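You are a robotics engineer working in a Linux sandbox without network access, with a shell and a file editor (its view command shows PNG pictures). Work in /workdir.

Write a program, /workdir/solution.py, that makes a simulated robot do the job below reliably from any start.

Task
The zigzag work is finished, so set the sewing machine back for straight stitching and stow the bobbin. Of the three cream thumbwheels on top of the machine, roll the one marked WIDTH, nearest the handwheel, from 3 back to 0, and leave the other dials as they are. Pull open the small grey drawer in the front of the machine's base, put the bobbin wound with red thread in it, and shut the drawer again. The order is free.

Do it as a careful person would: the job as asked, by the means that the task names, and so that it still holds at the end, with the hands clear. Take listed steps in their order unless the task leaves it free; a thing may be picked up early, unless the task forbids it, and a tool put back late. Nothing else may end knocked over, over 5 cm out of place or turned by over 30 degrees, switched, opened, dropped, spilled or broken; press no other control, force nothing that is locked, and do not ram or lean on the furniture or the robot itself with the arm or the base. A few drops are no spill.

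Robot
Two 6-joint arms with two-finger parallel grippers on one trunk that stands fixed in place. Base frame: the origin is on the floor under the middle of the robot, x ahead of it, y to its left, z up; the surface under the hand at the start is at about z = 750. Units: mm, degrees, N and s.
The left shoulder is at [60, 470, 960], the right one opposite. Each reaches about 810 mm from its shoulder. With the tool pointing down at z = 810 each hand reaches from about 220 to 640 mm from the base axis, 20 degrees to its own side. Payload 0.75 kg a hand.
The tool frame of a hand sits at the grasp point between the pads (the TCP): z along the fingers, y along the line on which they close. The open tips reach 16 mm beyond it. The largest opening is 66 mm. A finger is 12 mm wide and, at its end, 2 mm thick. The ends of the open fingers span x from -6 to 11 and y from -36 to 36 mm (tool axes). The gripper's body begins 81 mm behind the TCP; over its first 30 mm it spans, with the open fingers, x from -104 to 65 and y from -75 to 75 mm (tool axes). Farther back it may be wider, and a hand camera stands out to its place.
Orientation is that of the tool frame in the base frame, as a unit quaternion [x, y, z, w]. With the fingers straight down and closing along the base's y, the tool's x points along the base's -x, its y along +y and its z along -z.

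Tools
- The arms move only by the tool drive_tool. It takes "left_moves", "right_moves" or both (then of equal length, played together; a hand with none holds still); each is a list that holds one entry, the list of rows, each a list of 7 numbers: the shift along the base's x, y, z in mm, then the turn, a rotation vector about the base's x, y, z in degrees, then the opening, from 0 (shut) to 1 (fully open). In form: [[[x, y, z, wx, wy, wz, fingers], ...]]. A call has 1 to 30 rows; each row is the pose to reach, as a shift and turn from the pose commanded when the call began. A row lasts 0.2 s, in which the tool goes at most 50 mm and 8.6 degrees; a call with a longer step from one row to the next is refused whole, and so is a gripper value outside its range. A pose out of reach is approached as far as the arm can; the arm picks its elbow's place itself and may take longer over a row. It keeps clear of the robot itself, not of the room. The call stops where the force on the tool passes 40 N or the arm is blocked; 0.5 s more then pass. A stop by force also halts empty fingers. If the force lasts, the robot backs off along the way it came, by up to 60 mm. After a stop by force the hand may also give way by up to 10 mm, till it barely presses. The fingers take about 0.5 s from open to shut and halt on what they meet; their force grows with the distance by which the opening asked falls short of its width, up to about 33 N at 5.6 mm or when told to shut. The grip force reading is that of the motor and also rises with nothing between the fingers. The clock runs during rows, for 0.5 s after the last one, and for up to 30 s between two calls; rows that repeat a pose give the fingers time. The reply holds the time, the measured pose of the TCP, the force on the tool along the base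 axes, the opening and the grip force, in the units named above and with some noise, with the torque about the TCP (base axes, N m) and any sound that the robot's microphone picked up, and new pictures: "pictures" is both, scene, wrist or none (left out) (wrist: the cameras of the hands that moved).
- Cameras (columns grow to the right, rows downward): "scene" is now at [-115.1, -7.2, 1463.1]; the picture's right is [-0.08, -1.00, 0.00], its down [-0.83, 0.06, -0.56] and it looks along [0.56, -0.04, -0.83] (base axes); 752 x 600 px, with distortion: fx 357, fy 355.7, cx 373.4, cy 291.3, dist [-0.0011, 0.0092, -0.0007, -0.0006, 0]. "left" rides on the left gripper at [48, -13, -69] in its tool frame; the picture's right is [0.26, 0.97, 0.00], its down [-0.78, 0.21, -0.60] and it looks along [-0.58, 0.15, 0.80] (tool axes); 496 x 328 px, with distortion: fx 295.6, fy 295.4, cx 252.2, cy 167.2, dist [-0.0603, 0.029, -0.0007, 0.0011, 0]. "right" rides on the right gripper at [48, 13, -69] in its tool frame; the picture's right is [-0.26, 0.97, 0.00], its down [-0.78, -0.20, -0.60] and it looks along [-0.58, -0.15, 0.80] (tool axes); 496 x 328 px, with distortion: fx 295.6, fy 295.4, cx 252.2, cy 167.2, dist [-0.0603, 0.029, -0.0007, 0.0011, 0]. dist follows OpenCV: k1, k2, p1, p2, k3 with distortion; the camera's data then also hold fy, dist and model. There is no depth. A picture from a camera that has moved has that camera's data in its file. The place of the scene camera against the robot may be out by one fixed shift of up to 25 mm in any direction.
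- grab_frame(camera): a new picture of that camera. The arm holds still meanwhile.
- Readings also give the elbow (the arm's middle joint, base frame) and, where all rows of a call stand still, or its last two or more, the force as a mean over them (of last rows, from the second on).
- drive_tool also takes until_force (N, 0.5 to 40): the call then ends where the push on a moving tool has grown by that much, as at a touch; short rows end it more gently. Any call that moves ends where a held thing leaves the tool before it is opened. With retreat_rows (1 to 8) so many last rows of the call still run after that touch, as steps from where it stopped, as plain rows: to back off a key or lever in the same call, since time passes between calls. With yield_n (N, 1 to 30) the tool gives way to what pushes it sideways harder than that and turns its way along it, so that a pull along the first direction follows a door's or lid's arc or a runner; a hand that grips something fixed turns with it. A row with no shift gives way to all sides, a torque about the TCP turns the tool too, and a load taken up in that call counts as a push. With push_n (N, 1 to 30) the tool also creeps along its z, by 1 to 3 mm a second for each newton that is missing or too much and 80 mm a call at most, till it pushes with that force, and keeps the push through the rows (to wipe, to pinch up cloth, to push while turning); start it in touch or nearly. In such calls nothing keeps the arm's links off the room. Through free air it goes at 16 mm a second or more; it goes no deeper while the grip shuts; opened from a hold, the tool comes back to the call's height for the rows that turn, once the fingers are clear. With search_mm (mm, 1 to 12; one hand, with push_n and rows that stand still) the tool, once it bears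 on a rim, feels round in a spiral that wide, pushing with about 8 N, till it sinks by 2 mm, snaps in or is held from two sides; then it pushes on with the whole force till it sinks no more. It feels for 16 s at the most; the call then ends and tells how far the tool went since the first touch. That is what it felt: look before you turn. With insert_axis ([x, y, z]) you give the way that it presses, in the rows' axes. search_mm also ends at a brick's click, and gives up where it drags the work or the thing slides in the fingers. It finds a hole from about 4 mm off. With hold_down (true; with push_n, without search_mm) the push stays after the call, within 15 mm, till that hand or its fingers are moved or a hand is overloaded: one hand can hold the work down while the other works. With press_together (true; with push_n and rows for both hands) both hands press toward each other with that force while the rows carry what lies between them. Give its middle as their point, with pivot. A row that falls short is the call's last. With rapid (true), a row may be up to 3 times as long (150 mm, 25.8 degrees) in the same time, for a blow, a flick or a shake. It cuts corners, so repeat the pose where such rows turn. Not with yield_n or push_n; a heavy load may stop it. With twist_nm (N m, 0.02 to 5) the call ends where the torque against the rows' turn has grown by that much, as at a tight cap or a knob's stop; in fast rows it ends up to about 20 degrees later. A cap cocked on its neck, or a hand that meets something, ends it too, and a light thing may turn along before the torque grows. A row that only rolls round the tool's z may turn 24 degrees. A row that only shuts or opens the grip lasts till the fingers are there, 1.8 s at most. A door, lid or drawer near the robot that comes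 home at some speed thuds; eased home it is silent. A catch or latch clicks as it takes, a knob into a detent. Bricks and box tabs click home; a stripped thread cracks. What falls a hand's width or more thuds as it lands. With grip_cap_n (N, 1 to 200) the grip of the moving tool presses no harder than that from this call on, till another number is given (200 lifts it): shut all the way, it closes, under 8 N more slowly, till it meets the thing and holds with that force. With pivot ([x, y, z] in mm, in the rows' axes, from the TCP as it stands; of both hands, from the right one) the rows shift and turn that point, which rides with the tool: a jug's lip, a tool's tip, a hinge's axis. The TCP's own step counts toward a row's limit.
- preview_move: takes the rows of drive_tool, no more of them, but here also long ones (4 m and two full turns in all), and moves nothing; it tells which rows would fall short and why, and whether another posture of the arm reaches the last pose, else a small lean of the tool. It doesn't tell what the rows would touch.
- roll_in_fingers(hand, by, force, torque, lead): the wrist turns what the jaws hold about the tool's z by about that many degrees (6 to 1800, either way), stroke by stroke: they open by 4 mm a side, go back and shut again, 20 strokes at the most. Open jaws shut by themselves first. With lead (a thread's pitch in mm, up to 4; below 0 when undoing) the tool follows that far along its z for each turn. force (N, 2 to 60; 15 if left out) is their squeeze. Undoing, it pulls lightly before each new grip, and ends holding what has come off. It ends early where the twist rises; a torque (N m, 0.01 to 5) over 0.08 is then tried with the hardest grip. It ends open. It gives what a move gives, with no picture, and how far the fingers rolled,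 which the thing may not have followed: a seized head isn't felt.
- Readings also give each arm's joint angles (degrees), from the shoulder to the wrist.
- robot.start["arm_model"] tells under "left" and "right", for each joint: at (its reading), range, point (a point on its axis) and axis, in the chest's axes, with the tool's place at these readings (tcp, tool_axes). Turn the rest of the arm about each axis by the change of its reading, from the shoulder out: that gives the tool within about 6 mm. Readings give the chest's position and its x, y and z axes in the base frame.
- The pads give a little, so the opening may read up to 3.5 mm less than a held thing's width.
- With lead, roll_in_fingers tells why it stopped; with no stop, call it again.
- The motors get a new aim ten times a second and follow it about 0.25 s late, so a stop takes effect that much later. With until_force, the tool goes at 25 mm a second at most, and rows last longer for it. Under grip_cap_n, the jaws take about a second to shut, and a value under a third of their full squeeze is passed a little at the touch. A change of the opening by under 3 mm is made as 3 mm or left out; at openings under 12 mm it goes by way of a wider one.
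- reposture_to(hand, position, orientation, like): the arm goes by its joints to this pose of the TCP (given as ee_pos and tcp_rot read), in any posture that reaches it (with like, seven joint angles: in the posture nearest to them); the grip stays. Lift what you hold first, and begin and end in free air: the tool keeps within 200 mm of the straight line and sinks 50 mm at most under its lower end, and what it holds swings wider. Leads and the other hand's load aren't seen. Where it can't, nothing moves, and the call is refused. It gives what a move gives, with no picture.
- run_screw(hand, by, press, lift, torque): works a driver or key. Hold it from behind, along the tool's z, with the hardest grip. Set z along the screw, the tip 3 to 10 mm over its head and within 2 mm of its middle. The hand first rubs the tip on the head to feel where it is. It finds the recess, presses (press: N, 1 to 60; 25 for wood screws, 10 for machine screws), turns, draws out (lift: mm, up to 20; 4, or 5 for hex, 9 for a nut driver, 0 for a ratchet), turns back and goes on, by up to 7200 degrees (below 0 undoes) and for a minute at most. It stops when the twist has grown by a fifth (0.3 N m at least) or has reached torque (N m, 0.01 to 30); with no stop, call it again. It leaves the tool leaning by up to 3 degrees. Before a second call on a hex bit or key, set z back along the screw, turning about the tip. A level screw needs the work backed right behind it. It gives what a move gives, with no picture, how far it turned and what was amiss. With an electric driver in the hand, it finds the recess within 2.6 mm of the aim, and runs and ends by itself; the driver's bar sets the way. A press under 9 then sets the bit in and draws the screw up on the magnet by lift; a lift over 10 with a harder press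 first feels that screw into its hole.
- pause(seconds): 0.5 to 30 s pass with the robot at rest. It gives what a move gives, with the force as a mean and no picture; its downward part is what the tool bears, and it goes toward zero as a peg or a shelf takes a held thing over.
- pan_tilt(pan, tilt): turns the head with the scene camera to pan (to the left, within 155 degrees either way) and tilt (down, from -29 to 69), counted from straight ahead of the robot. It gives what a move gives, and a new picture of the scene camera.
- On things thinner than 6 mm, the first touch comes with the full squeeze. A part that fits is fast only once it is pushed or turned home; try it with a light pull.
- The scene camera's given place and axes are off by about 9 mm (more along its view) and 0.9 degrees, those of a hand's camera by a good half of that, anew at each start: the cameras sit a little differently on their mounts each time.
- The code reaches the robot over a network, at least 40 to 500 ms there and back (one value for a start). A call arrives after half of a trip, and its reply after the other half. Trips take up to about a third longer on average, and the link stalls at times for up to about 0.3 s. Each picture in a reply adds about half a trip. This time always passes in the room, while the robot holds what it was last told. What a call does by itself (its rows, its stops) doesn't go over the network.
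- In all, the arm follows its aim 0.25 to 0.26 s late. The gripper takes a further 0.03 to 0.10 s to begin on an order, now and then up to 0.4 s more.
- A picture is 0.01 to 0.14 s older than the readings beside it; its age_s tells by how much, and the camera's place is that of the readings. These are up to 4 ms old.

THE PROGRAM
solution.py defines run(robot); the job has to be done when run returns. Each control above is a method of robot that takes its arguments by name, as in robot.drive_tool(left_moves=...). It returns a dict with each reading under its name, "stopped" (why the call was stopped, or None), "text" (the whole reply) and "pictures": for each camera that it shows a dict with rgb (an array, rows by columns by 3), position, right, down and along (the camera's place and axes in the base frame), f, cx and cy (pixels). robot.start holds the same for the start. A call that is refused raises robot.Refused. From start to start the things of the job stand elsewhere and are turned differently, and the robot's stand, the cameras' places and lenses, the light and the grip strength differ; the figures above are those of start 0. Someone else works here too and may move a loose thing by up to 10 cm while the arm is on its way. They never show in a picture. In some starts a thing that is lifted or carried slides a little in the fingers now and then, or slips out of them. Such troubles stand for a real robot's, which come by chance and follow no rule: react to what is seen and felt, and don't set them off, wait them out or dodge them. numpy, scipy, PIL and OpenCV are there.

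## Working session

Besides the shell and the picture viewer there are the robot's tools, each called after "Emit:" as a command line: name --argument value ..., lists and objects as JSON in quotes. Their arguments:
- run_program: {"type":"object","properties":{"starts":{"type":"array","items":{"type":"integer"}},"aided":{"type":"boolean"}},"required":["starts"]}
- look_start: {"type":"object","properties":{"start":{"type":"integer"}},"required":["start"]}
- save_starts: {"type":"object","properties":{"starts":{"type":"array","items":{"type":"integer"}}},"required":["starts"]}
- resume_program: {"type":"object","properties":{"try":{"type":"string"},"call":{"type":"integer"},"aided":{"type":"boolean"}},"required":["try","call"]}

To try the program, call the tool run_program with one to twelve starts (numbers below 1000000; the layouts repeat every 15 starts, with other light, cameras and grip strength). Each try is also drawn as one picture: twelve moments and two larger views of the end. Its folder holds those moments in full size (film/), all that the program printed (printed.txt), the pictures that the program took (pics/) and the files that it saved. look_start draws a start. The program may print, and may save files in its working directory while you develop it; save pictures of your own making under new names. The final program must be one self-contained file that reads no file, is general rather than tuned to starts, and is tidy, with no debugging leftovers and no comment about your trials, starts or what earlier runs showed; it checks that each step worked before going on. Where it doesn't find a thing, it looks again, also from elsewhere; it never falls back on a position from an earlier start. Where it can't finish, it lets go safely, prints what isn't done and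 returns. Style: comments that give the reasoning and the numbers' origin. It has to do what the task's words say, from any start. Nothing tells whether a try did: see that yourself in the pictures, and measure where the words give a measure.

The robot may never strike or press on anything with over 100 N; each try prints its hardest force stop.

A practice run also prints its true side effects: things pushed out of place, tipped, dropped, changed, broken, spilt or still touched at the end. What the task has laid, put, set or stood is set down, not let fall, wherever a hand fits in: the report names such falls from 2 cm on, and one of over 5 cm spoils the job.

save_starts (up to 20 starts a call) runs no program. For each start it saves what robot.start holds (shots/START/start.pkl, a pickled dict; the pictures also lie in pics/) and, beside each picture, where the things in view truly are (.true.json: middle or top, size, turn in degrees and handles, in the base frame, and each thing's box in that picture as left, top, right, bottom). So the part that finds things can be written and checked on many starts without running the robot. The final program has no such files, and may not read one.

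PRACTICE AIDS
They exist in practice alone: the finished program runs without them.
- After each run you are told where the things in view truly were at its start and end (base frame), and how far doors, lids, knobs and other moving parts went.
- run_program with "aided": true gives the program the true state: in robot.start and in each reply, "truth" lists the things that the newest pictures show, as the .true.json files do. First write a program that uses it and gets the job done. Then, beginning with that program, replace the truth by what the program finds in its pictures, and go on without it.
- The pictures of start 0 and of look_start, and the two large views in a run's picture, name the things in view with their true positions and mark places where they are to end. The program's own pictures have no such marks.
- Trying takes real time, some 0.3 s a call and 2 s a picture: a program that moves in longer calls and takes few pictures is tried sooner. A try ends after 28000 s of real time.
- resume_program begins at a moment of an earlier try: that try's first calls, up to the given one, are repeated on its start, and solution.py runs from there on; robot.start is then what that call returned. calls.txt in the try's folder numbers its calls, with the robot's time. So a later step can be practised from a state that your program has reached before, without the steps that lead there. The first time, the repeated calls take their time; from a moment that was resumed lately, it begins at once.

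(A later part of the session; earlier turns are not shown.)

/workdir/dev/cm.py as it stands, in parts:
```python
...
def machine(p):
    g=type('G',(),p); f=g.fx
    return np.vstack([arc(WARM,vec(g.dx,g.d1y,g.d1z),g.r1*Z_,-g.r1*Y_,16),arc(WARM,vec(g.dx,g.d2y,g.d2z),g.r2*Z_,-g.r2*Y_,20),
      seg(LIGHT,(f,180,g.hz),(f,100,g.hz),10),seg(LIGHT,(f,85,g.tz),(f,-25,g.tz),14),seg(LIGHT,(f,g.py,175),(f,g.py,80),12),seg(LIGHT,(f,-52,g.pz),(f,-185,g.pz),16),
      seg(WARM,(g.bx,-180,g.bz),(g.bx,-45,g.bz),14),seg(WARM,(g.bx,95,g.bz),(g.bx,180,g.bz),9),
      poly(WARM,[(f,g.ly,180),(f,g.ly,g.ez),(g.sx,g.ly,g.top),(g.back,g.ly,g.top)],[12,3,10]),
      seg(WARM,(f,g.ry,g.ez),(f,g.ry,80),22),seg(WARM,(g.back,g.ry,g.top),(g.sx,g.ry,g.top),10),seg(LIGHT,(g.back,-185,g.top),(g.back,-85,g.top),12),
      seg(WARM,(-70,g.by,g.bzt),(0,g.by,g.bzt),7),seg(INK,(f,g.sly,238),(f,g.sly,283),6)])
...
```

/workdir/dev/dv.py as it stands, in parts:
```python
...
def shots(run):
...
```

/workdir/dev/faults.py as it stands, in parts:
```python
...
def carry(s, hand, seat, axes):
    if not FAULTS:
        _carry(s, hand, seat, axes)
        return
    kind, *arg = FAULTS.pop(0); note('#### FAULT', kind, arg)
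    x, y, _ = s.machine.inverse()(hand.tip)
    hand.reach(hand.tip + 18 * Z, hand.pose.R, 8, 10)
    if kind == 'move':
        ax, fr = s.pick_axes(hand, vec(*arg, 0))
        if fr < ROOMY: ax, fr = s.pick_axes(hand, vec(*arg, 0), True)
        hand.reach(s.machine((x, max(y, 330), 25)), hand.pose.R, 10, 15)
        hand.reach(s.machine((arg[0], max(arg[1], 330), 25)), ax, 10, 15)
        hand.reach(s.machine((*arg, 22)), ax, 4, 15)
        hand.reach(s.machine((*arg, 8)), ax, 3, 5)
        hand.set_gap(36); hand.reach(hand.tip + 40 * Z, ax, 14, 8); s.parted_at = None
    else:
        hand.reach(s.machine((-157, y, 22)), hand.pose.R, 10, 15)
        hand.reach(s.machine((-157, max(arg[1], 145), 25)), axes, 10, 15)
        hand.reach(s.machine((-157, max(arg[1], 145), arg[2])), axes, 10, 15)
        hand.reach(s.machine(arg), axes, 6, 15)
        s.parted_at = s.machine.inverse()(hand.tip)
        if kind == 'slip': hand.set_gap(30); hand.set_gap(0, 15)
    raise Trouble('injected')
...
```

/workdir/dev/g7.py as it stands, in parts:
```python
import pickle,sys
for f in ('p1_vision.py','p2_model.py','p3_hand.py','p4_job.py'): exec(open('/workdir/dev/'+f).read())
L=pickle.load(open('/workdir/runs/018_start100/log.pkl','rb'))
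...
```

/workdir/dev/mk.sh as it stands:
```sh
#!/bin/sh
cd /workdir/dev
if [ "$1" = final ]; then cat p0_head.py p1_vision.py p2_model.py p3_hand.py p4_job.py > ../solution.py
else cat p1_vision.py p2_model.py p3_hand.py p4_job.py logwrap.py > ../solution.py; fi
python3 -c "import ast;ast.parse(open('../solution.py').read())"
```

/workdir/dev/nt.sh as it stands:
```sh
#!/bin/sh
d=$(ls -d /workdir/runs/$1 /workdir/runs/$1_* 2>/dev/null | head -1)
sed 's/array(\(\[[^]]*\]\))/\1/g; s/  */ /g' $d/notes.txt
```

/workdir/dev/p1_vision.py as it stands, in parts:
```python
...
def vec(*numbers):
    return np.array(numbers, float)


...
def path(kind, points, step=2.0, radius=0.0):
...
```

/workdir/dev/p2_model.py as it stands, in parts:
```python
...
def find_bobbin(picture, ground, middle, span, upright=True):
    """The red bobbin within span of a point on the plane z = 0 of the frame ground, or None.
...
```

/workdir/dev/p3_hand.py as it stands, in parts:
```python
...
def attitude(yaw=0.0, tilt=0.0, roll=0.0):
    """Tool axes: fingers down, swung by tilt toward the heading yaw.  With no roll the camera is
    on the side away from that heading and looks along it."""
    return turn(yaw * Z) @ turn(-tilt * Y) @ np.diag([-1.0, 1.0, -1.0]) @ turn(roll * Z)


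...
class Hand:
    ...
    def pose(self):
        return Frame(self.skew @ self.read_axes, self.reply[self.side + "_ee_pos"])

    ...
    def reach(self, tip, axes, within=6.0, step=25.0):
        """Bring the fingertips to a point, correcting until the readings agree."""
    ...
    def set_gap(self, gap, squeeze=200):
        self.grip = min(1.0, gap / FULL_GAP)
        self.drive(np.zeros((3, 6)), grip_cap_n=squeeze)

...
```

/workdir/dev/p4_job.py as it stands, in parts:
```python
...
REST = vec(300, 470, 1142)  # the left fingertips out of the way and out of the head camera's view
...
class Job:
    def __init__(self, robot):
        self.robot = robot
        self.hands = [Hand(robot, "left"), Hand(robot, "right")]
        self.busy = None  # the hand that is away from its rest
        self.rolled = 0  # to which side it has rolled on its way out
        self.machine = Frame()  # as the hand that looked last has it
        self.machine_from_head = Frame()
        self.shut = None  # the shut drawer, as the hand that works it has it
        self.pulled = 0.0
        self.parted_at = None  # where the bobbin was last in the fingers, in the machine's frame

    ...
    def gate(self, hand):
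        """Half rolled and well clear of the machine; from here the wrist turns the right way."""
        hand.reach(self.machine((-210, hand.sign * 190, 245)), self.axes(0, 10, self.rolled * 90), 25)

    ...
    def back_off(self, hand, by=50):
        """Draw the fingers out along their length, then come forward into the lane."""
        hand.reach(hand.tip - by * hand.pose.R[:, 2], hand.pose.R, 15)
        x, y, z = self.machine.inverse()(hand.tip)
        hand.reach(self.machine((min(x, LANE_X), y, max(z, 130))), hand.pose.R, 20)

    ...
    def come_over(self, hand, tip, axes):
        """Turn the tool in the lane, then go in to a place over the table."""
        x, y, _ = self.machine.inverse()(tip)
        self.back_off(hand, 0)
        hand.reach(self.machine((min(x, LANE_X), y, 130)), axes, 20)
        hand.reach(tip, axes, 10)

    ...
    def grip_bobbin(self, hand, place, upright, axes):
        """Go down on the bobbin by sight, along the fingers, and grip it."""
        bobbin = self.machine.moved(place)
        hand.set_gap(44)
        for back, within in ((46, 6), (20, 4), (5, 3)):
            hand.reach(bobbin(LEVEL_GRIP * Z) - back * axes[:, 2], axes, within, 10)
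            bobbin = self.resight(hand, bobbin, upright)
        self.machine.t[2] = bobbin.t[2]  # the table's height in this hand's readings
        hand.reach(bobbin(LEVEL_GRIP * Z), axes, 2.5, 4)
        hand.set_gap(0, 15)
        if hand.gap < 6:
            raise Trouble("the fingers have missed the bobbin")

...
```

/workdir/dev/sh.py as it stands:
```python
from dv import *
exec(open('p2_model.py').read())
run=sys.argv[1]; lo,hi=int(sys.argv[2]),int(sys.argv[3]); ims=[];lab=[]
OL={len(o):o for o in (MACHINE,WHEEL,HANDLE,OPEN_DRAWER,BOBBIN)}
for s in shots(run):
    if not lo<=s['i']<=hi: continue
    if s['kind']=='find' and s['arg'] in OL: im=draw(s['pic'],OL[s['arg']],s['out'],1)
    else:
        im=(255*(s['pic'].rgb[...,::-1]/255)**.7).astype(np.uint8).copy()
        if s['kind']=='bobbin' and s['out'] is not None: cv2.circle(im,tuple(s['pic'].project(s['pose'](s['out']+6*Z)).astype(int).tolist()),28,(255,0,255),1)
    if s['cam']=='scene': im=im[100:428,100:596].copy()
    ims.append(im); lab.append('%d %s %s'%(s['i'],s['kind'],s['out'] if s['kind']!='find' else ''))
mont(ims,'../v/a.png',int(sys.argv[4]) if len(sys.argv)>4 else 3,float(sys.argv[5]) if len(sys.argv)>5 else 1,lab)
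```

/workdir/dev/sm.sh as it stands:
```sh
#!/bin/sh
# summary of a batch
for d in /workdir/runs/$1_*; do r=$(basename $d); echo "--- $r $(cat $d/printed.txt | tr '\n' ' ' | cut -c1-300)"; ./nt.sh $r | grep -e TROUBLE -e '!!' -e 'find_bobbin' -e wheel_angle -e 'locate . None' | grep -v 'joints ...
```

View /workdir/v/a.png

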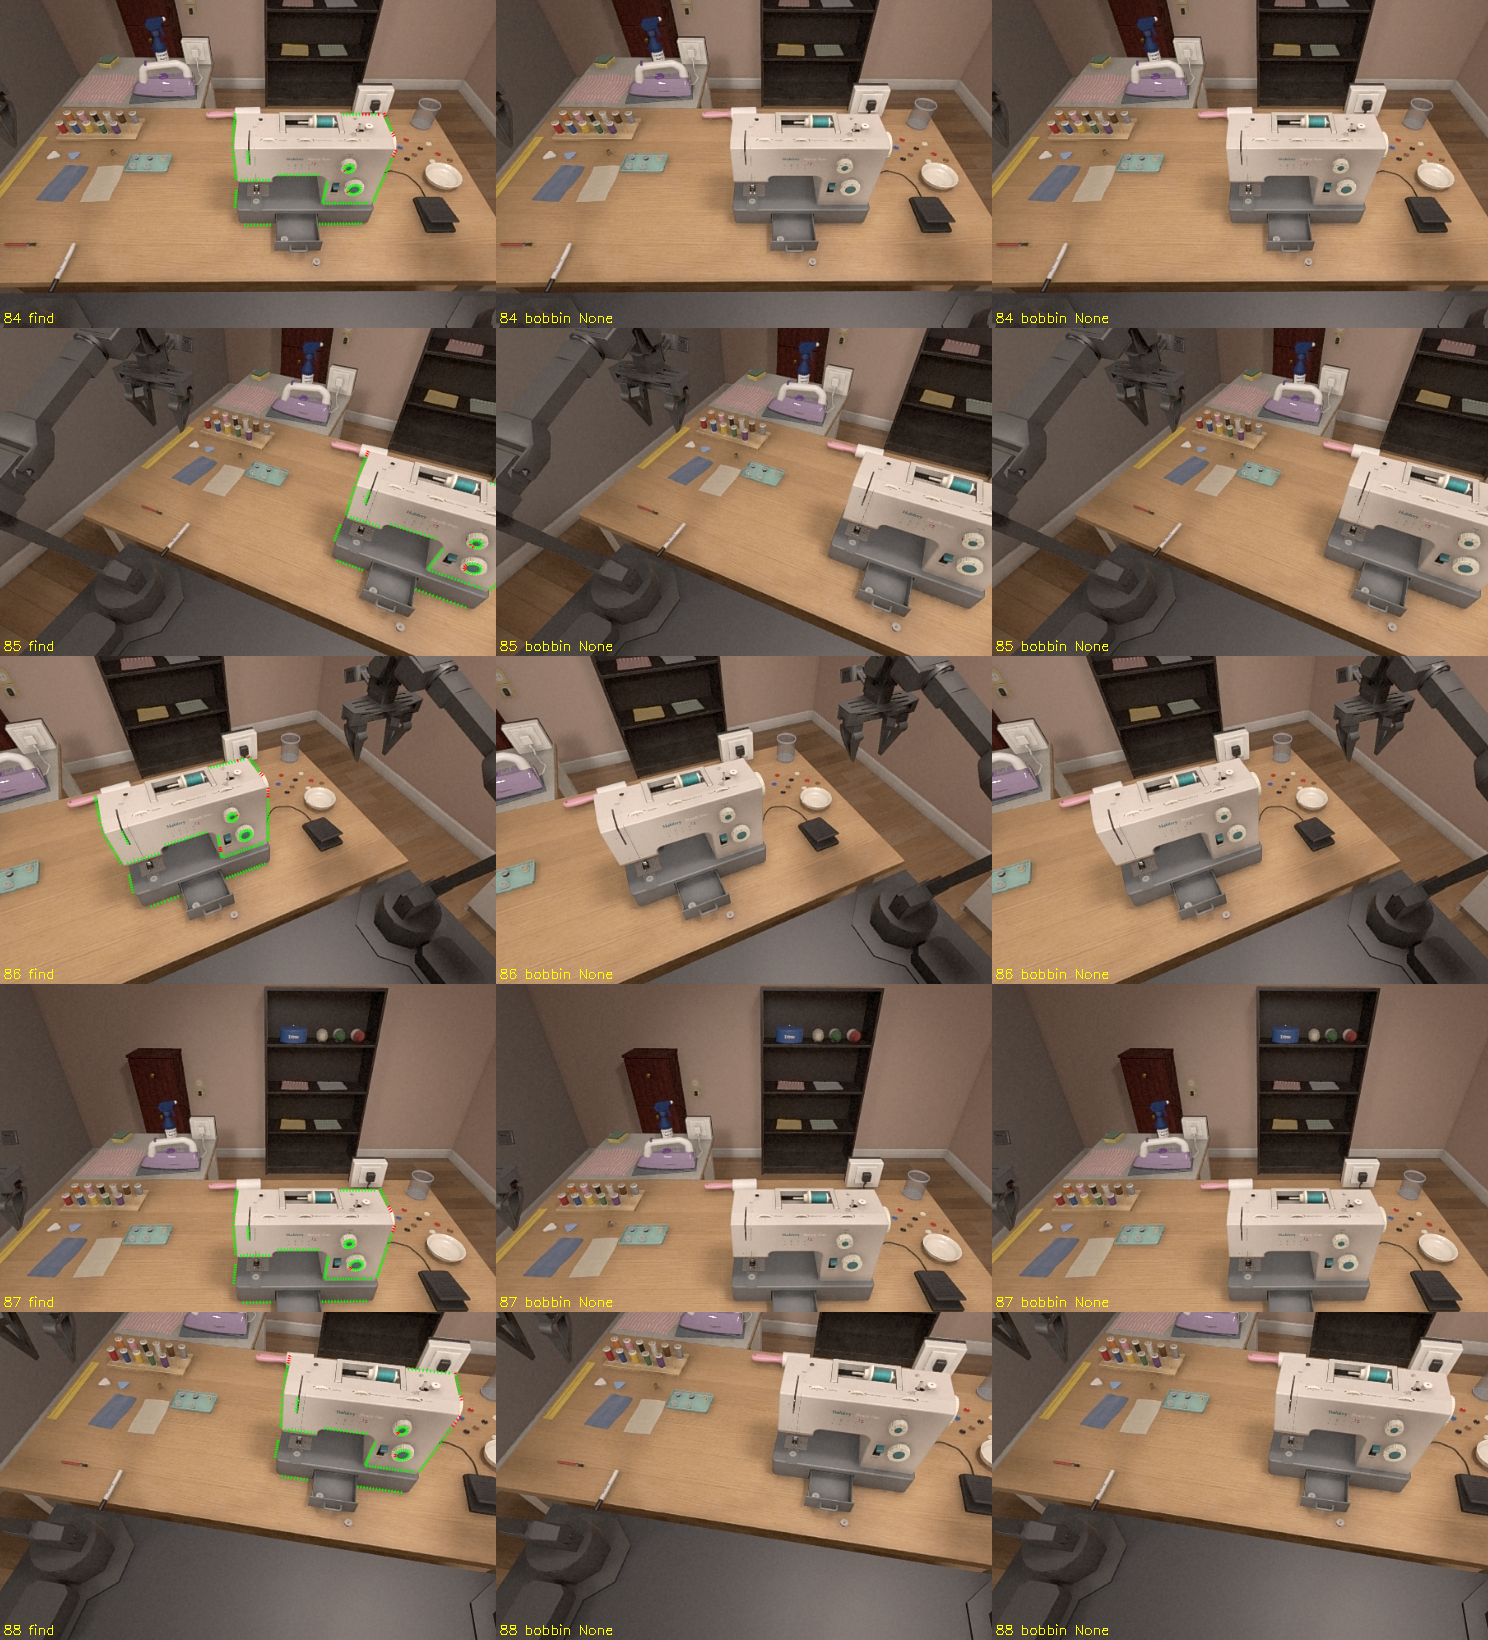

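```bash
cd /workdir/dev && cat dv.py | head -60; ./nt.sh 020_start14 | grep -e "==" -e TROUBLE -e find_bobbin -e '####' | cut -c1-200 | grep -v -e back_off -e gate -e clear_hands -e start_work | sed -n 36,100p
```

```text
import pickle, time, glob, json, sys
from p1_vision import *
from mont import mont
from scipy.optimize import least_squares
np.set_printoptions(precision=1,suppress=True,linewidth=200)
def draw(pic,outline,pose,k=2,gamma=0.7,im=None):
    if im is None:
        im=(255*(pic.rgb[...,::-1]/255)**gamma).astype(np.uint8); im[pic.free==0]//=2; im=cv2.resize(im,None,fx=k,fy=k,interpolation=cv2.INTER_CUBIC)
    _,px,n,m,f=pic.match(outline,pose,2.5)
    for p,nn,mm,ff in zip(px,n,m,f):
        if np.abs(p).max()<2000:
            q=((p+.5)*k-.5); c=(0,255,0) if ff and abs(mm)<1.3 else (0,0,255)
            cv2.line(im,tuple(np.rint(q*16).astype(int)),tuple(np.rint((q+nn*2.5)*16).astype(int)),c,1,cv2.LINE_AA,4)
    return im
def calibrate(build,params,views,sig,reaches=(4,3,2.5,2.5),psig=2.0,fixed=()):
    """views: list of [pic,pose,(pose prior)] ; build(params)->outline of constant length"""
    keys=[k for k in params if k not in fixed]; x0=np.array([params[k] for k in keys],float); x=x0.copy()
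    B=lambda x: build({**params,**dict(zip(keys,x))})
    d=np.zeros((len(views),6)); pr=np.diag(np.r_[np.ones(3)/sig[0],np.ones(3)/sig[1]]**2)
    for reach in reaches:
        o=B(x); os_=[B(x+1e-3*e) for e in np.eye(len(x))]; piv=o[:,:3].mean(0)
        S=np.diag(np.ones(len(x))/psig**2); b=-S@(x-x0); keep=[]; res=[]
        for v,dd in zip(views,d):
            pic,p0=v[:2]; P=p0.moved(dd[:3],dd[3:],piv)
            _,px,n,m,f=pic.match(o,P,reach)
            Jp=np.stack([((pic.trace(o,p0.moved((dd+1e-3*e)[:3],(dd+1e-3*e)[3:],piv))[1]-px)*n).sum(1)/1e-3 for e in np.eye(6)],1)
            Jx=np.stack([((pic.trace(oo,P)[1]-px)*n).sum(1)/1e-3 if len(oo)==len(o) else 0*m for oo in os_],1)
            w=f/(1+(m/(0.3*reach))**2)
            A=Jp.T*w@Jp+pr; C=Jp.T*w@Jx; g=Jp.T*w@m-pr@dd; Ai=np.linalg.inv(A)
            S=S+Jx.T*w@Jx-C.T@Ai@C; b=b+Jx.T*w@m-C.T@Ai@g; keep.append((Ai,C,g)); res+=list(m[f])
        dx=np.linalg.solve(S,b); x=x+dx
        for dd,(Ai,C,g) in zip(d,keep): dd+=Ai@(g-C@dx)
        print('reach',reach,'n',len(res),'mad',np.median(np.abs(res)).round(2),'rms',np.std(res).round(2))
    sd=np.sqrt(np.diag(np.linalg.inv(S)))
    print(', '.join(f'{k}={v:.2f}({s:.2f})' for k,v,s in zip(keys,x,sd)))
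    return {**params,**dict(zip(keys,x))},[v[1].moved(dd[:3],dd[3:],piv) for v,dd in zip(views,d)]
def tool(r,side): return Frame(Rotation.from_quat(r[side+'_tcp_rot']).as_matrix(),r[side+'_ee_pos'])
def rundir(run): return (glob.glob(f'/workdir/runs/{run}')+sorted(glob.glob(f'/workdir/runs/{run}_*')))[0]
def log(run): return pickle.load(open(rundir(run)+'/log.pkl','rb'))
def shots(run):
    d=rundir(run); L=pickle.load(open(d+'/log.pkl','rb')); out=[]
    for i,kind,arg,R,t,o1,o2,free in pickle.load(open(d+'/shots.pkl','rb')):
        if i==0: continue
        P=L[i][2].get('pictures') or {}
        if not P: continue
        cam=list(P)[0]; pic=Picture(P[cam]); pic.free=np.unpackbits(free)[:pic.free.size].reshape(pic.free.shape)
        out.append(dict(i=i,kind=kind,arg=arg,pose=Frame(R,t),out=Frame(o1,o2) if kind=='find' else o1,pic=pic,cam=cam,reply=L[i][2]))
    return out
102 == come_over None pulled -0.1 t 232.8
104 find_bobbin [ 9.1 -3.4 0. ] ((0, 0), (20, 20), False) score 1.17 dial=0.0 awer=-0.0 bob=[300.0, -51.0, 760.0] t90
106 find_bobbin [0.2 2. 0. ] ((0, 0), (20, 20), False) score 1.07 dial=0.0 awer=-0.0 bob=[300.0, -51.0, 760.0] t90
108 find_bobbin [1.2 1.7 0. ] ((0, 0), (20, 20), False) score 1.20 dial=0.0 awer=-0.0 bob=[300.0, -51.0, 760.0] t90
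110 == grip_bobbin None pulled -0.1 t 244.7
116 == set_down None pulled -0.1 t 257.5
116 == fetch_out None pulled -0.1 t 257.5
120 find_bobbin None ((-20, 50), (220, 600)) score 0.04 dial=0.0 awer=-0.0 bob=[294.0, 81.0, 760.0] t90
120 find_bobbin [-155.8 33.8 0. ] ((-60, np.float64(32.29637945425776)), (180, 200), False) score 0.77 dial=0.0 awer=-0.0 bob=[294.0, 81.0, 760.0] t90
120 == spot_bobbin ([-155.8, 33.8, 0. ], False) pulled -0.1 t 268.4
120 == pick_axes [-155.8 33.8 0. ] {} -14 10 room -21
120 == pick_axes [-155.8 33.8 0. ] {'cramped': True} 56 10 room 21
123 == come_over None pulled -0.1 t 278.7
125 find_bobbin [ 0. -3.3 0. ] ((0, 0), (20, 20), False) score 1.23 dial=0.0 awer=-0.0 bob=[294.0, 81.0, 760.0] t90
127 find_bobbin [-1.4 1.6 0. ] ((0, 0), (20, 20), False) score 1.23 dial=0.0 awer=-0.0 bob=[294.0, 81.0, 760.0] t90
129 find_bobbin [ 0.5 -0.5 0. ] ((0, 0), (20, 20), False) score 1.21 dial=0.0 awer=-0.0 bob=[294.0, 81.0, 760.0] t90
131 == grip_bobbin None pulled -0.1 t 290.3
137 == set_down None pulled -0.1 t 303.5
137 == fetch_out None pulled -0.1 t 303.5
142 find_bobbin None ((-20, 50), (220, 600)) score 0.04 dial=0.0 awer=-0.0 bob=[295.0, 211.0, 760.0] t90
142 find_bobbin [-152.9 165.2 0. ] ((-60, np.float64(162.0884151020274)), (180, 200), False) score 0.77 dial=0.0 awer=-0.0 bob=[295.0, 211.0, 760.0] t90
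142 == spot_bobbin ([-152.9, 165.2, 0. ], False) pulled -0.1 t 315.9
151 == face_handle pulled -0.1 t 334.7
155 == slide_drawer None pulled 83.6 t 344.5
158 == leave_handle None pulled 83.7 t 348.5
158 == open_drawer None pulled 83.7 t 348.5
161 == find_seat pulled 83.7 t 352.7
161 == pick_axes [-152.9 165.2 0. ] {} 117 -20 room 25
163 == come_over None pulled 83.7 t 360.0
164 find_bobbin [-150.1 160.1 0. ] ([-152.9, 165.2, 0. ], (45, 45), False) score 1.14 dial=0.0 awer=83.4 bob=[295.0, 211.0, 760.0] t90
167 find_bobbin [-0.8 2.2 0. ] ((0, 0), (20, 20), False) score 1.16 dial=0.0 awer=83.4 bob=[295.0, 211.0, 760.0] t90
169 find_bobbin [-0.9 0.9 0. ] ((0, 0), (20, 20), False) score 1.15 dial=0.0 awer=83.4 bob=[295.0, 211.0, 760.0] t90
171 find_bobbin [-0.6 0.9 0. ] ((0, 0), (20, 20), False) score 1.24 dial=0.0 awer=83.4 bob=[295.0, 211.0, 760.0] t90
173 == grip_bobbin None pulled 83.7 t 375.1
173 == pick None pulled 83.7 t 375.1
182 == set_down None pulled 83.7 t 397.5
183 == carry None pulled 83.7 t 399.2
188 find_bobbin None ((68, 0), (40, 52), False) score 0.00 dial=0.0 awer=83.4 bob=[386.0, 64.0, 780.0] t90
188 == bobbin_in_drawer False pulled 83.7 t 412.1
188 stow_bobbin TROUBLE the bobbin does not show in the drawer
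188 == let_go None pulled 83.7 t 412.1
191 == find_machine False pulled 83.7 t 419.7
195 find_bobbin None ((68, 0), (40, 52), False) score 0.00 dial=0.0 awer=83.4 bob=[386.0, 64.0, 780.0] t90
195 == bobbin_in_drawer False pulled 83.7 t 429.9
198 find_bobbin None ((-20, 50), (220, 600)) score 0.05 dial=0.0 awer=83.4 bob=[386.0, 64.0, 780.0] t90
198 find_bobbin [-57.9 16.8 0. ] ((-60, np.float64(17.051384521272155)), (180, 200), False) score 0.71 dial=0.0 awer=83.4 bob=[386.0, 64.0, 780.0] t90
198 == spot_bobbin ([-57.9, 16.8, 0. ], False) pulled 83.7 t 437.6
198 == pick_axes [-57.9 16.8 0. ] {} -16 30 room -38
207 == face_handle pulled 83.6 t 455.9
210 == slide_drawer None pulled 13.7 t 463.9
212 == slide_drawer None pulled -2.9 t 474.8
216 == leave_handle None pulled -0.1 t 481.0
216 == shut_drawer None pulled -0.1 t 481.0
216 == pick_axes [-57.9 16.8 0. ] {'cramped': True} 4 10 room -20
216 fetch_out TROUBLE there is no room for the gripper where the bobbin lies
216 stow_bobbin TROUBLE there is no room for the gripper where the bobbin lies
216 == let_go None pulled -0.1 t 481.0
221 == find_machine False pulled -0.1 t 494.4
222 find_bobbin None ((-20, 50), (220, 600)) score 0.05 dial=-0.0 awer=-0.0 bob=[469.0, 64.0, 780.0] t90
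222 find_bobbin None ((-60, np.float64(17.051384521272155)), (180, 200), False) score 0.04 dial=-0.0 awer=-0.0 bob=[469.0, 64.0, 780.0] t90
223 find_bobbin None ((-20, 50), (220, 600)) score 0.05 dial=-0.0 awer=-0.0 bob=[469.0, 64.0, 780.0] t90
223 find_bobbin None ((-60, np.float64(17.051384521272155)), (180, 200), False) score 0.03 dial=-0.0 awer=-0.0 bob=[469.0, 64.0, 780.0] t90
224 find_bobbin None ((-20, 50), (220, 600)) score 0.04 dial=-0.0 awer=-0.0 bob=[469.0, 64.0, 780.0] t90
224 find_bobbin None ((-60, np.float64(17.051384521272155)), (180, 200), False) score 0.04 dial=-0.0 awer=-0.0 bob=[469.0, 64.0, 780.0] t90
225 find_bobbin None ((-20, 50), (220, 600)) score 0.04 dial=-0.0 awer=-0.0 bob=[469.0, 64.0, 780.0] t90
```

```bash
cd /workdir/dev && cat > k1.py <<'E'
from dv import *
exec(open('p2_model.py').read())
import os
SC=[0]; _n=np.nan_to_num
def ntn(x,**k):
    y=_n(x,**k)
    if not k: SC[0]=y.max()
    return y
np.nan_to_num=ntn
for d in sorted(glob.glob('/workdir/runs/01[89]_*')+glob.glob('/workdir/runs/020_*')):
    run=os.path.basename(d)
    if not os.path.exists(d+'/shots.pkl'): continue
    for s in shots(run):
        if s['kind']=='bobbin' and tuple(s['arg'][0][0])==(68,0):
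            o=find_bobbin(s['pic'],s['pose'],(77,0),(52,52),False)
            print(run,s['i'],s['out'],o,'%.2f'%SC[0])
E
python3 k1.py; python3 sh.py 020_start14 188 198 2 1.4
```

```text
018_start100 73 [61.9 -7.4  0. ] [61.2 -7.7  0. ] 0.97
018_start101 75 [60.1  6.7  0. ] [60.6  7.1  0. ] 1.00
018_start102 73 [62.3  6.7  0. ] [62.7  7.2  0. ] 1.13
018_start103 71 [62.4 -0.3  0. ] [63.6  0.   0. ] 1.10
018_start104 71 [62.6 -3.2  0. ] [63.8 -1.7  0. ] 0.98
018_start105 72 [62.6  1.8  0. ] [63.6  2.5  0. ] 0.99
018_start106 76 [65.1 -0.7  0. ] [65.  -0.4  0. ] 1.08
018_start107 72 [63.   1.9  0. ] [63.6  2.5  0. ] 1.04
018_start108 73 [57.1  2.2  0. ] [56.8  1.8  0. ] 1.05
018_start109 70 [64.4  9.9  0. ] [64.2  9.9  0. ] 0.97
018_start110 78 [62.2  8.3  0. ] [61.4  7.8  0. ] 1.01
018_start111 73 [63.4  5.3  0. ] [64.3  6.8  0. ] 1.10
019_start1 70 None None 0.00
019_start1 104 None None 0.00
019_start1 137 [62.6  9.2  0. ] [63.6  9.9  0. ] 1.01
019_start104 72 [61.9  0.   0. ] [61.7  0.   0. ] 0.86
019_start107 72 [62.2  4.5  0. ] [61.5  3.7  0. ] 0.99
019_start110 72 [62.7  6.8  0. ] [61.9  6.3  0. ] 1.01
019_start4 131 None None 0.02
019_start4 206 [64.9  3.7  0. ] [65.2  4.7  0. ] 1.08
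019_start8 77 None None 0.00
019_start8 180 [ 78.  -39.2   0. ] [ 78.4 -38.9   0. ] 0.84
020_start0 73 None None 0.02
020_start0 198 [64.7  7.   0. ] [63.9  6.7  0. ] 1.04
020_start1 72 None None 0.00
020_start14 73 None None 0.02
020_start14 188 None [122.6 -16.2   0. ] 1.17
020_start14 195 None [122.8 -16.4   0. ] 1.11
020_start23 81 None None 0.00
020_start23 202 None None 0.00
020_start23 239 [ 74.9 -26.    0. ] [ 74.2 -26.5   0. ] 0.97
```

View /workdir/v/a.png

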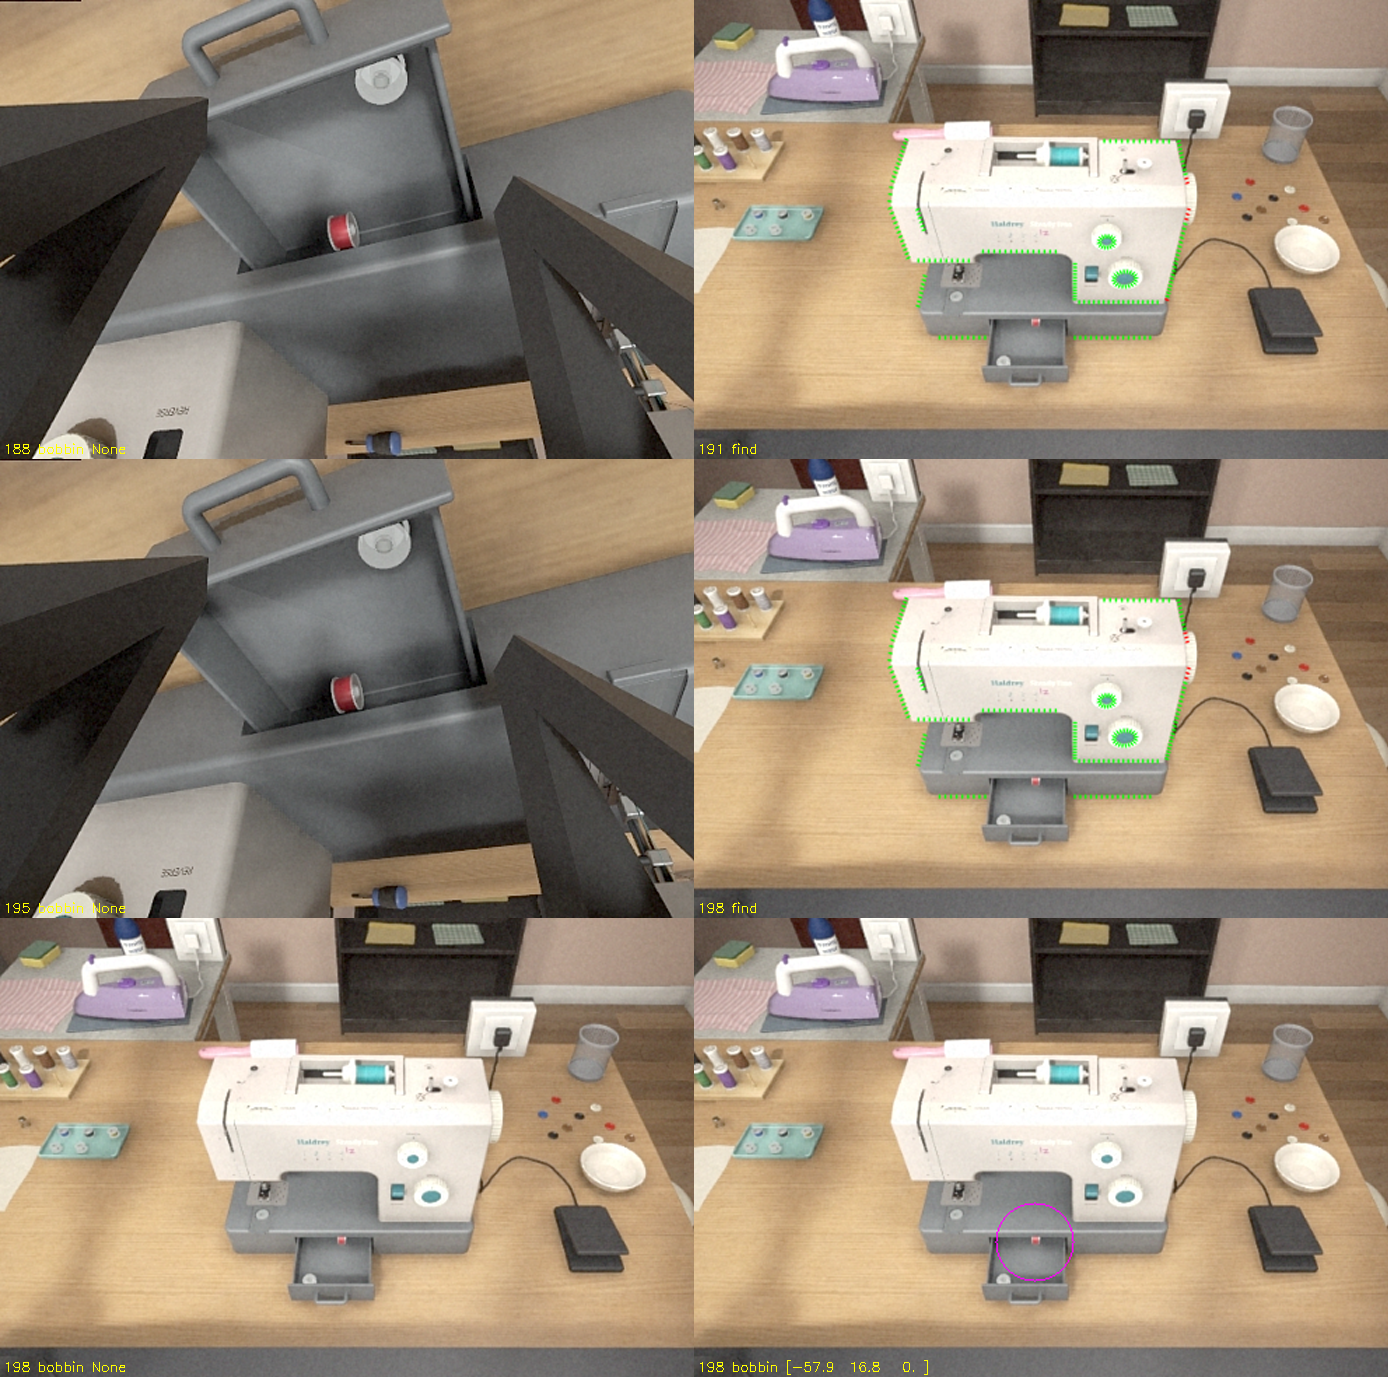

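```bash
cd /workdir/dev && mkdir -p old/v4 && cp p?_*.py old/v4/ && python3 - <<'E'
s=open('p4_job.py').read()
s=s.replace("(68, 0), (40, 52), False)","(77, 0), (52, 52), False)")
s=s.replace("parted_at","touched_at")
s=s.replace("# where the bobbin was last in the fingers, in the machine's frame","# where the fingers last had to do with the bobbin, in the machine's frame")
s=s.replace("""        self.machine.t[2] = bobbin.t[2]  # the table's height in this hand's readings
""","""        self.machine.t[2] = bobbin.t[2]  # the table's height in this hand's readings
        self.touched_at = place
""")
open('p4_job.py','w').write(s)
s=open('faults.py').read()
s=s.replace("parted_at","touched_at")
s=s.replace("""        hand.reach(s.machine((x, max(y, 330), 25)), hand.pose.R, 10, 15)
""","""        side = np.sign(np.cross(s.machine((*arg, 0)) - hand.shoulder, ax[:, 0])[2])
        if side != s.rolled:
            s.back_off(hand); s.gate(hand); hand.reach(REST * (1, hand.sign, 1), attitude(), 25)
            s.rolled = side; s.gate(hand); s.come_over(hand, s.machine((arg[0], max(arg[1], 330), 60)), ax)
        else: hand.reach(s.machine((x, max(y, 330), 25)), hand.pose.R, 10, 15)
""")
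s=s.replace("""        hand.reach(s.machine((*arg, 8)), ax, 3, 5)
        hand.set_gap(36); hand.reach(hand.tip + 40 * Z, ax, 14, 8); s.touched_at = None""","""        hand.reach(s.machine((*arg, 8)), ax, 3, 5)
        hand.set_gap(36); hand.reach(hand.tip + 40 * Z, ax, 14, 8); s.touched_at = vec(*arg, 0)""")
open('faults.py','w').write(s)
s=open('logwrap.py').read(); open('logwrap.py','w').write(s)
s=open('sm.sh').read().replace("((68, 0), (40, 52), False)","((77, 0), (52, 52), False)"); open('sm.sh','w').write(s)
E
cat g7.py; python3 g7.py 2>&1 | head -70
```

```text
import pickle,sys
for f in ('p1_vision.py','p2_model.py','p3_hand.py','p4_job.py'): exec(open('/workdir/dev/'+f).read())
L=pickle.load(open('/workdir/runs/018_start100/log.pkl','rb'))
class R: start=L[0][2]
job=Job(R())
for org in ((450,0),(500,0)):
    job.machine=Frame(t=(*org,750)); print(org)
    ys=(-70,25,80,105,125,150,180,210,222,235,260,276,320,400,490)
    print('     '+''.join('%12d'%y for y in ys))
    for x in (60,-30,-65,-92,-105,-120,-140,-170,-200,-230):
        row=''
        for y in ys:
            pl=vec(x,y,0)
            if room(pl[None]+5*Z,MACHINE_BOXES[:1])<10: row+='           .'; continue
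            h=job.nearer_hand(pl); A,f=job.pick_axes(h,pl); c=' '
            if f<ROOMY: A,f=job.pick_axes(h,pl,True); c='c' if f>=3 else 'X'
            row+=' %s%2d/%3d/%-3d'%(c,max(f,-9),bearing(A[:,0]),round(math.degrees(math.asin(A[2,0]))))
        print('%5d'%x+row)
(450, 0)
              -70          25          80         105         125         150         180         210         222         235         260         276         320         400         490
   60           .           .           .           .           .           .           . c 7/-95/20  c19/-93/20  c25/-92/20   18/139/-20  25/121/0    25/  6/10   25/ 16/10   25/ 27/10 
  -30           .           .           .           .           .           .           . c 8/-90/20  c20/-89/20  c24/-88/20   12/ 34/-20  25/ 36/-20  25/  2/10   25/ 13/10   25/ 28/10 
  -65           .           .           .           .           .           .           . c 9/-83/20  c19/-92/20  c25/-90/20   20/ 42/-20  24/ 64/0    25/  0/10   25/ 12/10   25/ 28/10 
  -92 X-8/ 18/30  X-5/-11/20  c 3/ -7/20  X 2/ -5/20  c 5/ -4/20  c 6/ -2/20  c 6/ -9/10  c17/-66/10  c25/-64/20   13/126/-20  25/ 69/-10  25/ 11/20   25/ -1/10   25/ 11/10   25/ 28/10 
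 -105 X-6/ 19/30  X-3/-12/10  c 7/-18/20  c16/ -7/20  c18/ -5/20  c18/ -3/20  c20/  0/20  c19/  2/20  c25/-66/20   17/ 75/-20  25/ 68/-10  24/ 10/10   25/ -2/10   25/ 11/10   25/ 29/10 
 -120 X 2/ 20/20  c 8/ -3/10  c15/-10/10  c17/ -8/10  c17/ -6/10  c17/ -4/10  c17/-22/10   13/101/-20  18/ 92/-20  24/ 83/-20  25/ 87/0    25/ 29/10   25/ 35/10   25/ 30/10   25/ 29/10 
 -140 c10/ 33/10  c15/-35/10  c14/-32/10  c13/-30/10  c14/ 50/10  c18/ 42/10   13/ 55/20   23/108/-20  25/100/-20  25/101/-10  25/ 54/10   25/ 57/10   25/ 54/10   25/ 49/10   25/ 49/10 
 -170  16/-93/-20 c25/-38/0   c25/-35/0    13/ 96/-20  20/107/0    25/ 89/0    25/ 92/0    25/ 95/0    25/ 46/0    25/108/10   25/ -8/0    25/-16/0    25/ -9/0    25/ 97/10   25/100/10 
 -200 c25/  9/0   c25/-11/0   c25/ -9/0   c25/ -7/0   c25/-16/0    23/ 25/-10  25/-11/0    25/ -8/0    25/ -7/0    25/-16/0    25/-12/0    25/-10/0    25/-13/0    25/  4/0    25/ 31/-10
 -230  14/ -6/-10 c25/ -5/-20 c25/ -2/-20 c25/ -1/-20  12/  9/-10  18/  1/-10  16/  3/-10  18/-13/-20  23/  7/-20  23/  9/-20  25/  2/-20  25/ -5/-20  25/  1/-20  25/  1/-20 c25/162/30 
(500, 0)
              -70          25          80         105         125         150         180         210         222         235         260         276         320         400         490
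   60           .           .           .           .           .           .           . c 8/-92/20  c20/-91/20  c25/-90/20   17/132/-20  25/133/-10  25/118/10   25/ 37/10   25/ 37/10 
  -30           .           .           .           .           .           .           . c 7/-87/20  c19/-86/20  c24/-94/20  c25/-132/20   25/ 29/-20  25/  4/10   25/ 15/10   25/ 27/10 
  -65           .           .           .           .           .           .           . c 8/-89/20  c21/-88/20  c25/-87/20   22/ 45/-20  24/ 57/0    25/  3/10   25/ 14/10   25/ 28/10 
  -92 X-8/ 23/30  X-4/ 13/20  X 1/ -3/20  c 3/-11/30  c 7/  0/30  c 6/  2/20  c 7/ -4/20  c19/-61/20  c25/-60/20   13/ 70/-20  25/ 53/-20  24/ 15/20   25/  1/10   25/ 13/10   25/ 28/10 
 -105 X-6/ 25/30  X-2/ -8/10  c 9/-24/30  c16/-12/30  c18/  0/20  c20/  1/20  c19/ -5/20  c24/-12/20   13/ 88/-20  20/ 79/-20  25/ 82/0    25/ 14/10   25/  0/10   25/ 13/10   25/ 28/10 
 -120 X 1/ 26/30  c10/  0/10  c21/-25/30  c25/ -3/20  c25/ -2/20  c25/  0/20  c25/ -7/20  c25/-14/20   18/ 37/30   25/ 88/-20  25/ 21/20   25/ 13/10   25/  0/10   25/ 12/10   25/ 28/10 
 -140 c23/ 18/20  c25/-11/20  c25/-27/20  c25/-25/20  c25/-24/20   12/118/-20  14/ 60/20   23/114/-20  24/ 45/20   25/ 36/20   25/ 19/10   25/ 12/10   25/ -1/10   25/ 11/10   25/ 28/10 
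 -170  21/-109/-20 c25/-33/10  c25/-30/10   15/111/-10  25/113/0    25/ 85/0    25/ 67/10   25/ 51/10   25/ 42/10   25/ 33/10   25/ 37/10   25/ 29/10   25/ 35/10   25/ 30/10   25/ 29/10 
 -200  24/-105/-10 c25/-36/0   c25/ 56/10   18/108/-20  25/109/-10  25/101/10   25/ 64/10   25/ 57/10   25/ 59/10   25/ 60/10   25/ 63/10   25/ 56/10   25/ 62/10   25/ 58/10   25/ 59/10 
 -230  25/-52/-10 c25/-29/0    13/ 73/-20  20/ 64/-10  25/ 56/-10  25/-11/0    25/-29/0    25/-26/0    25/-24/0    25/-23/0    25/-20/0    25/-17/0    25/-10/0    25/  6/0    25/120/10 
```

```bash
cd /workdir/dev && cat > plan.py <<'E'
PLAN = {(399,322): ([('move',-40,218)], {}),
        (435,315): ([('move',-30,232),('move',-98,200)], {}),
        (391,367): ([('slip',-150,-95,70)], {}),
        (453,279): ([('move',-60,222)], {})}
E
./mk.sh; cat plan.py faults.py >> ../solution.py
```

```text
(no output)
```

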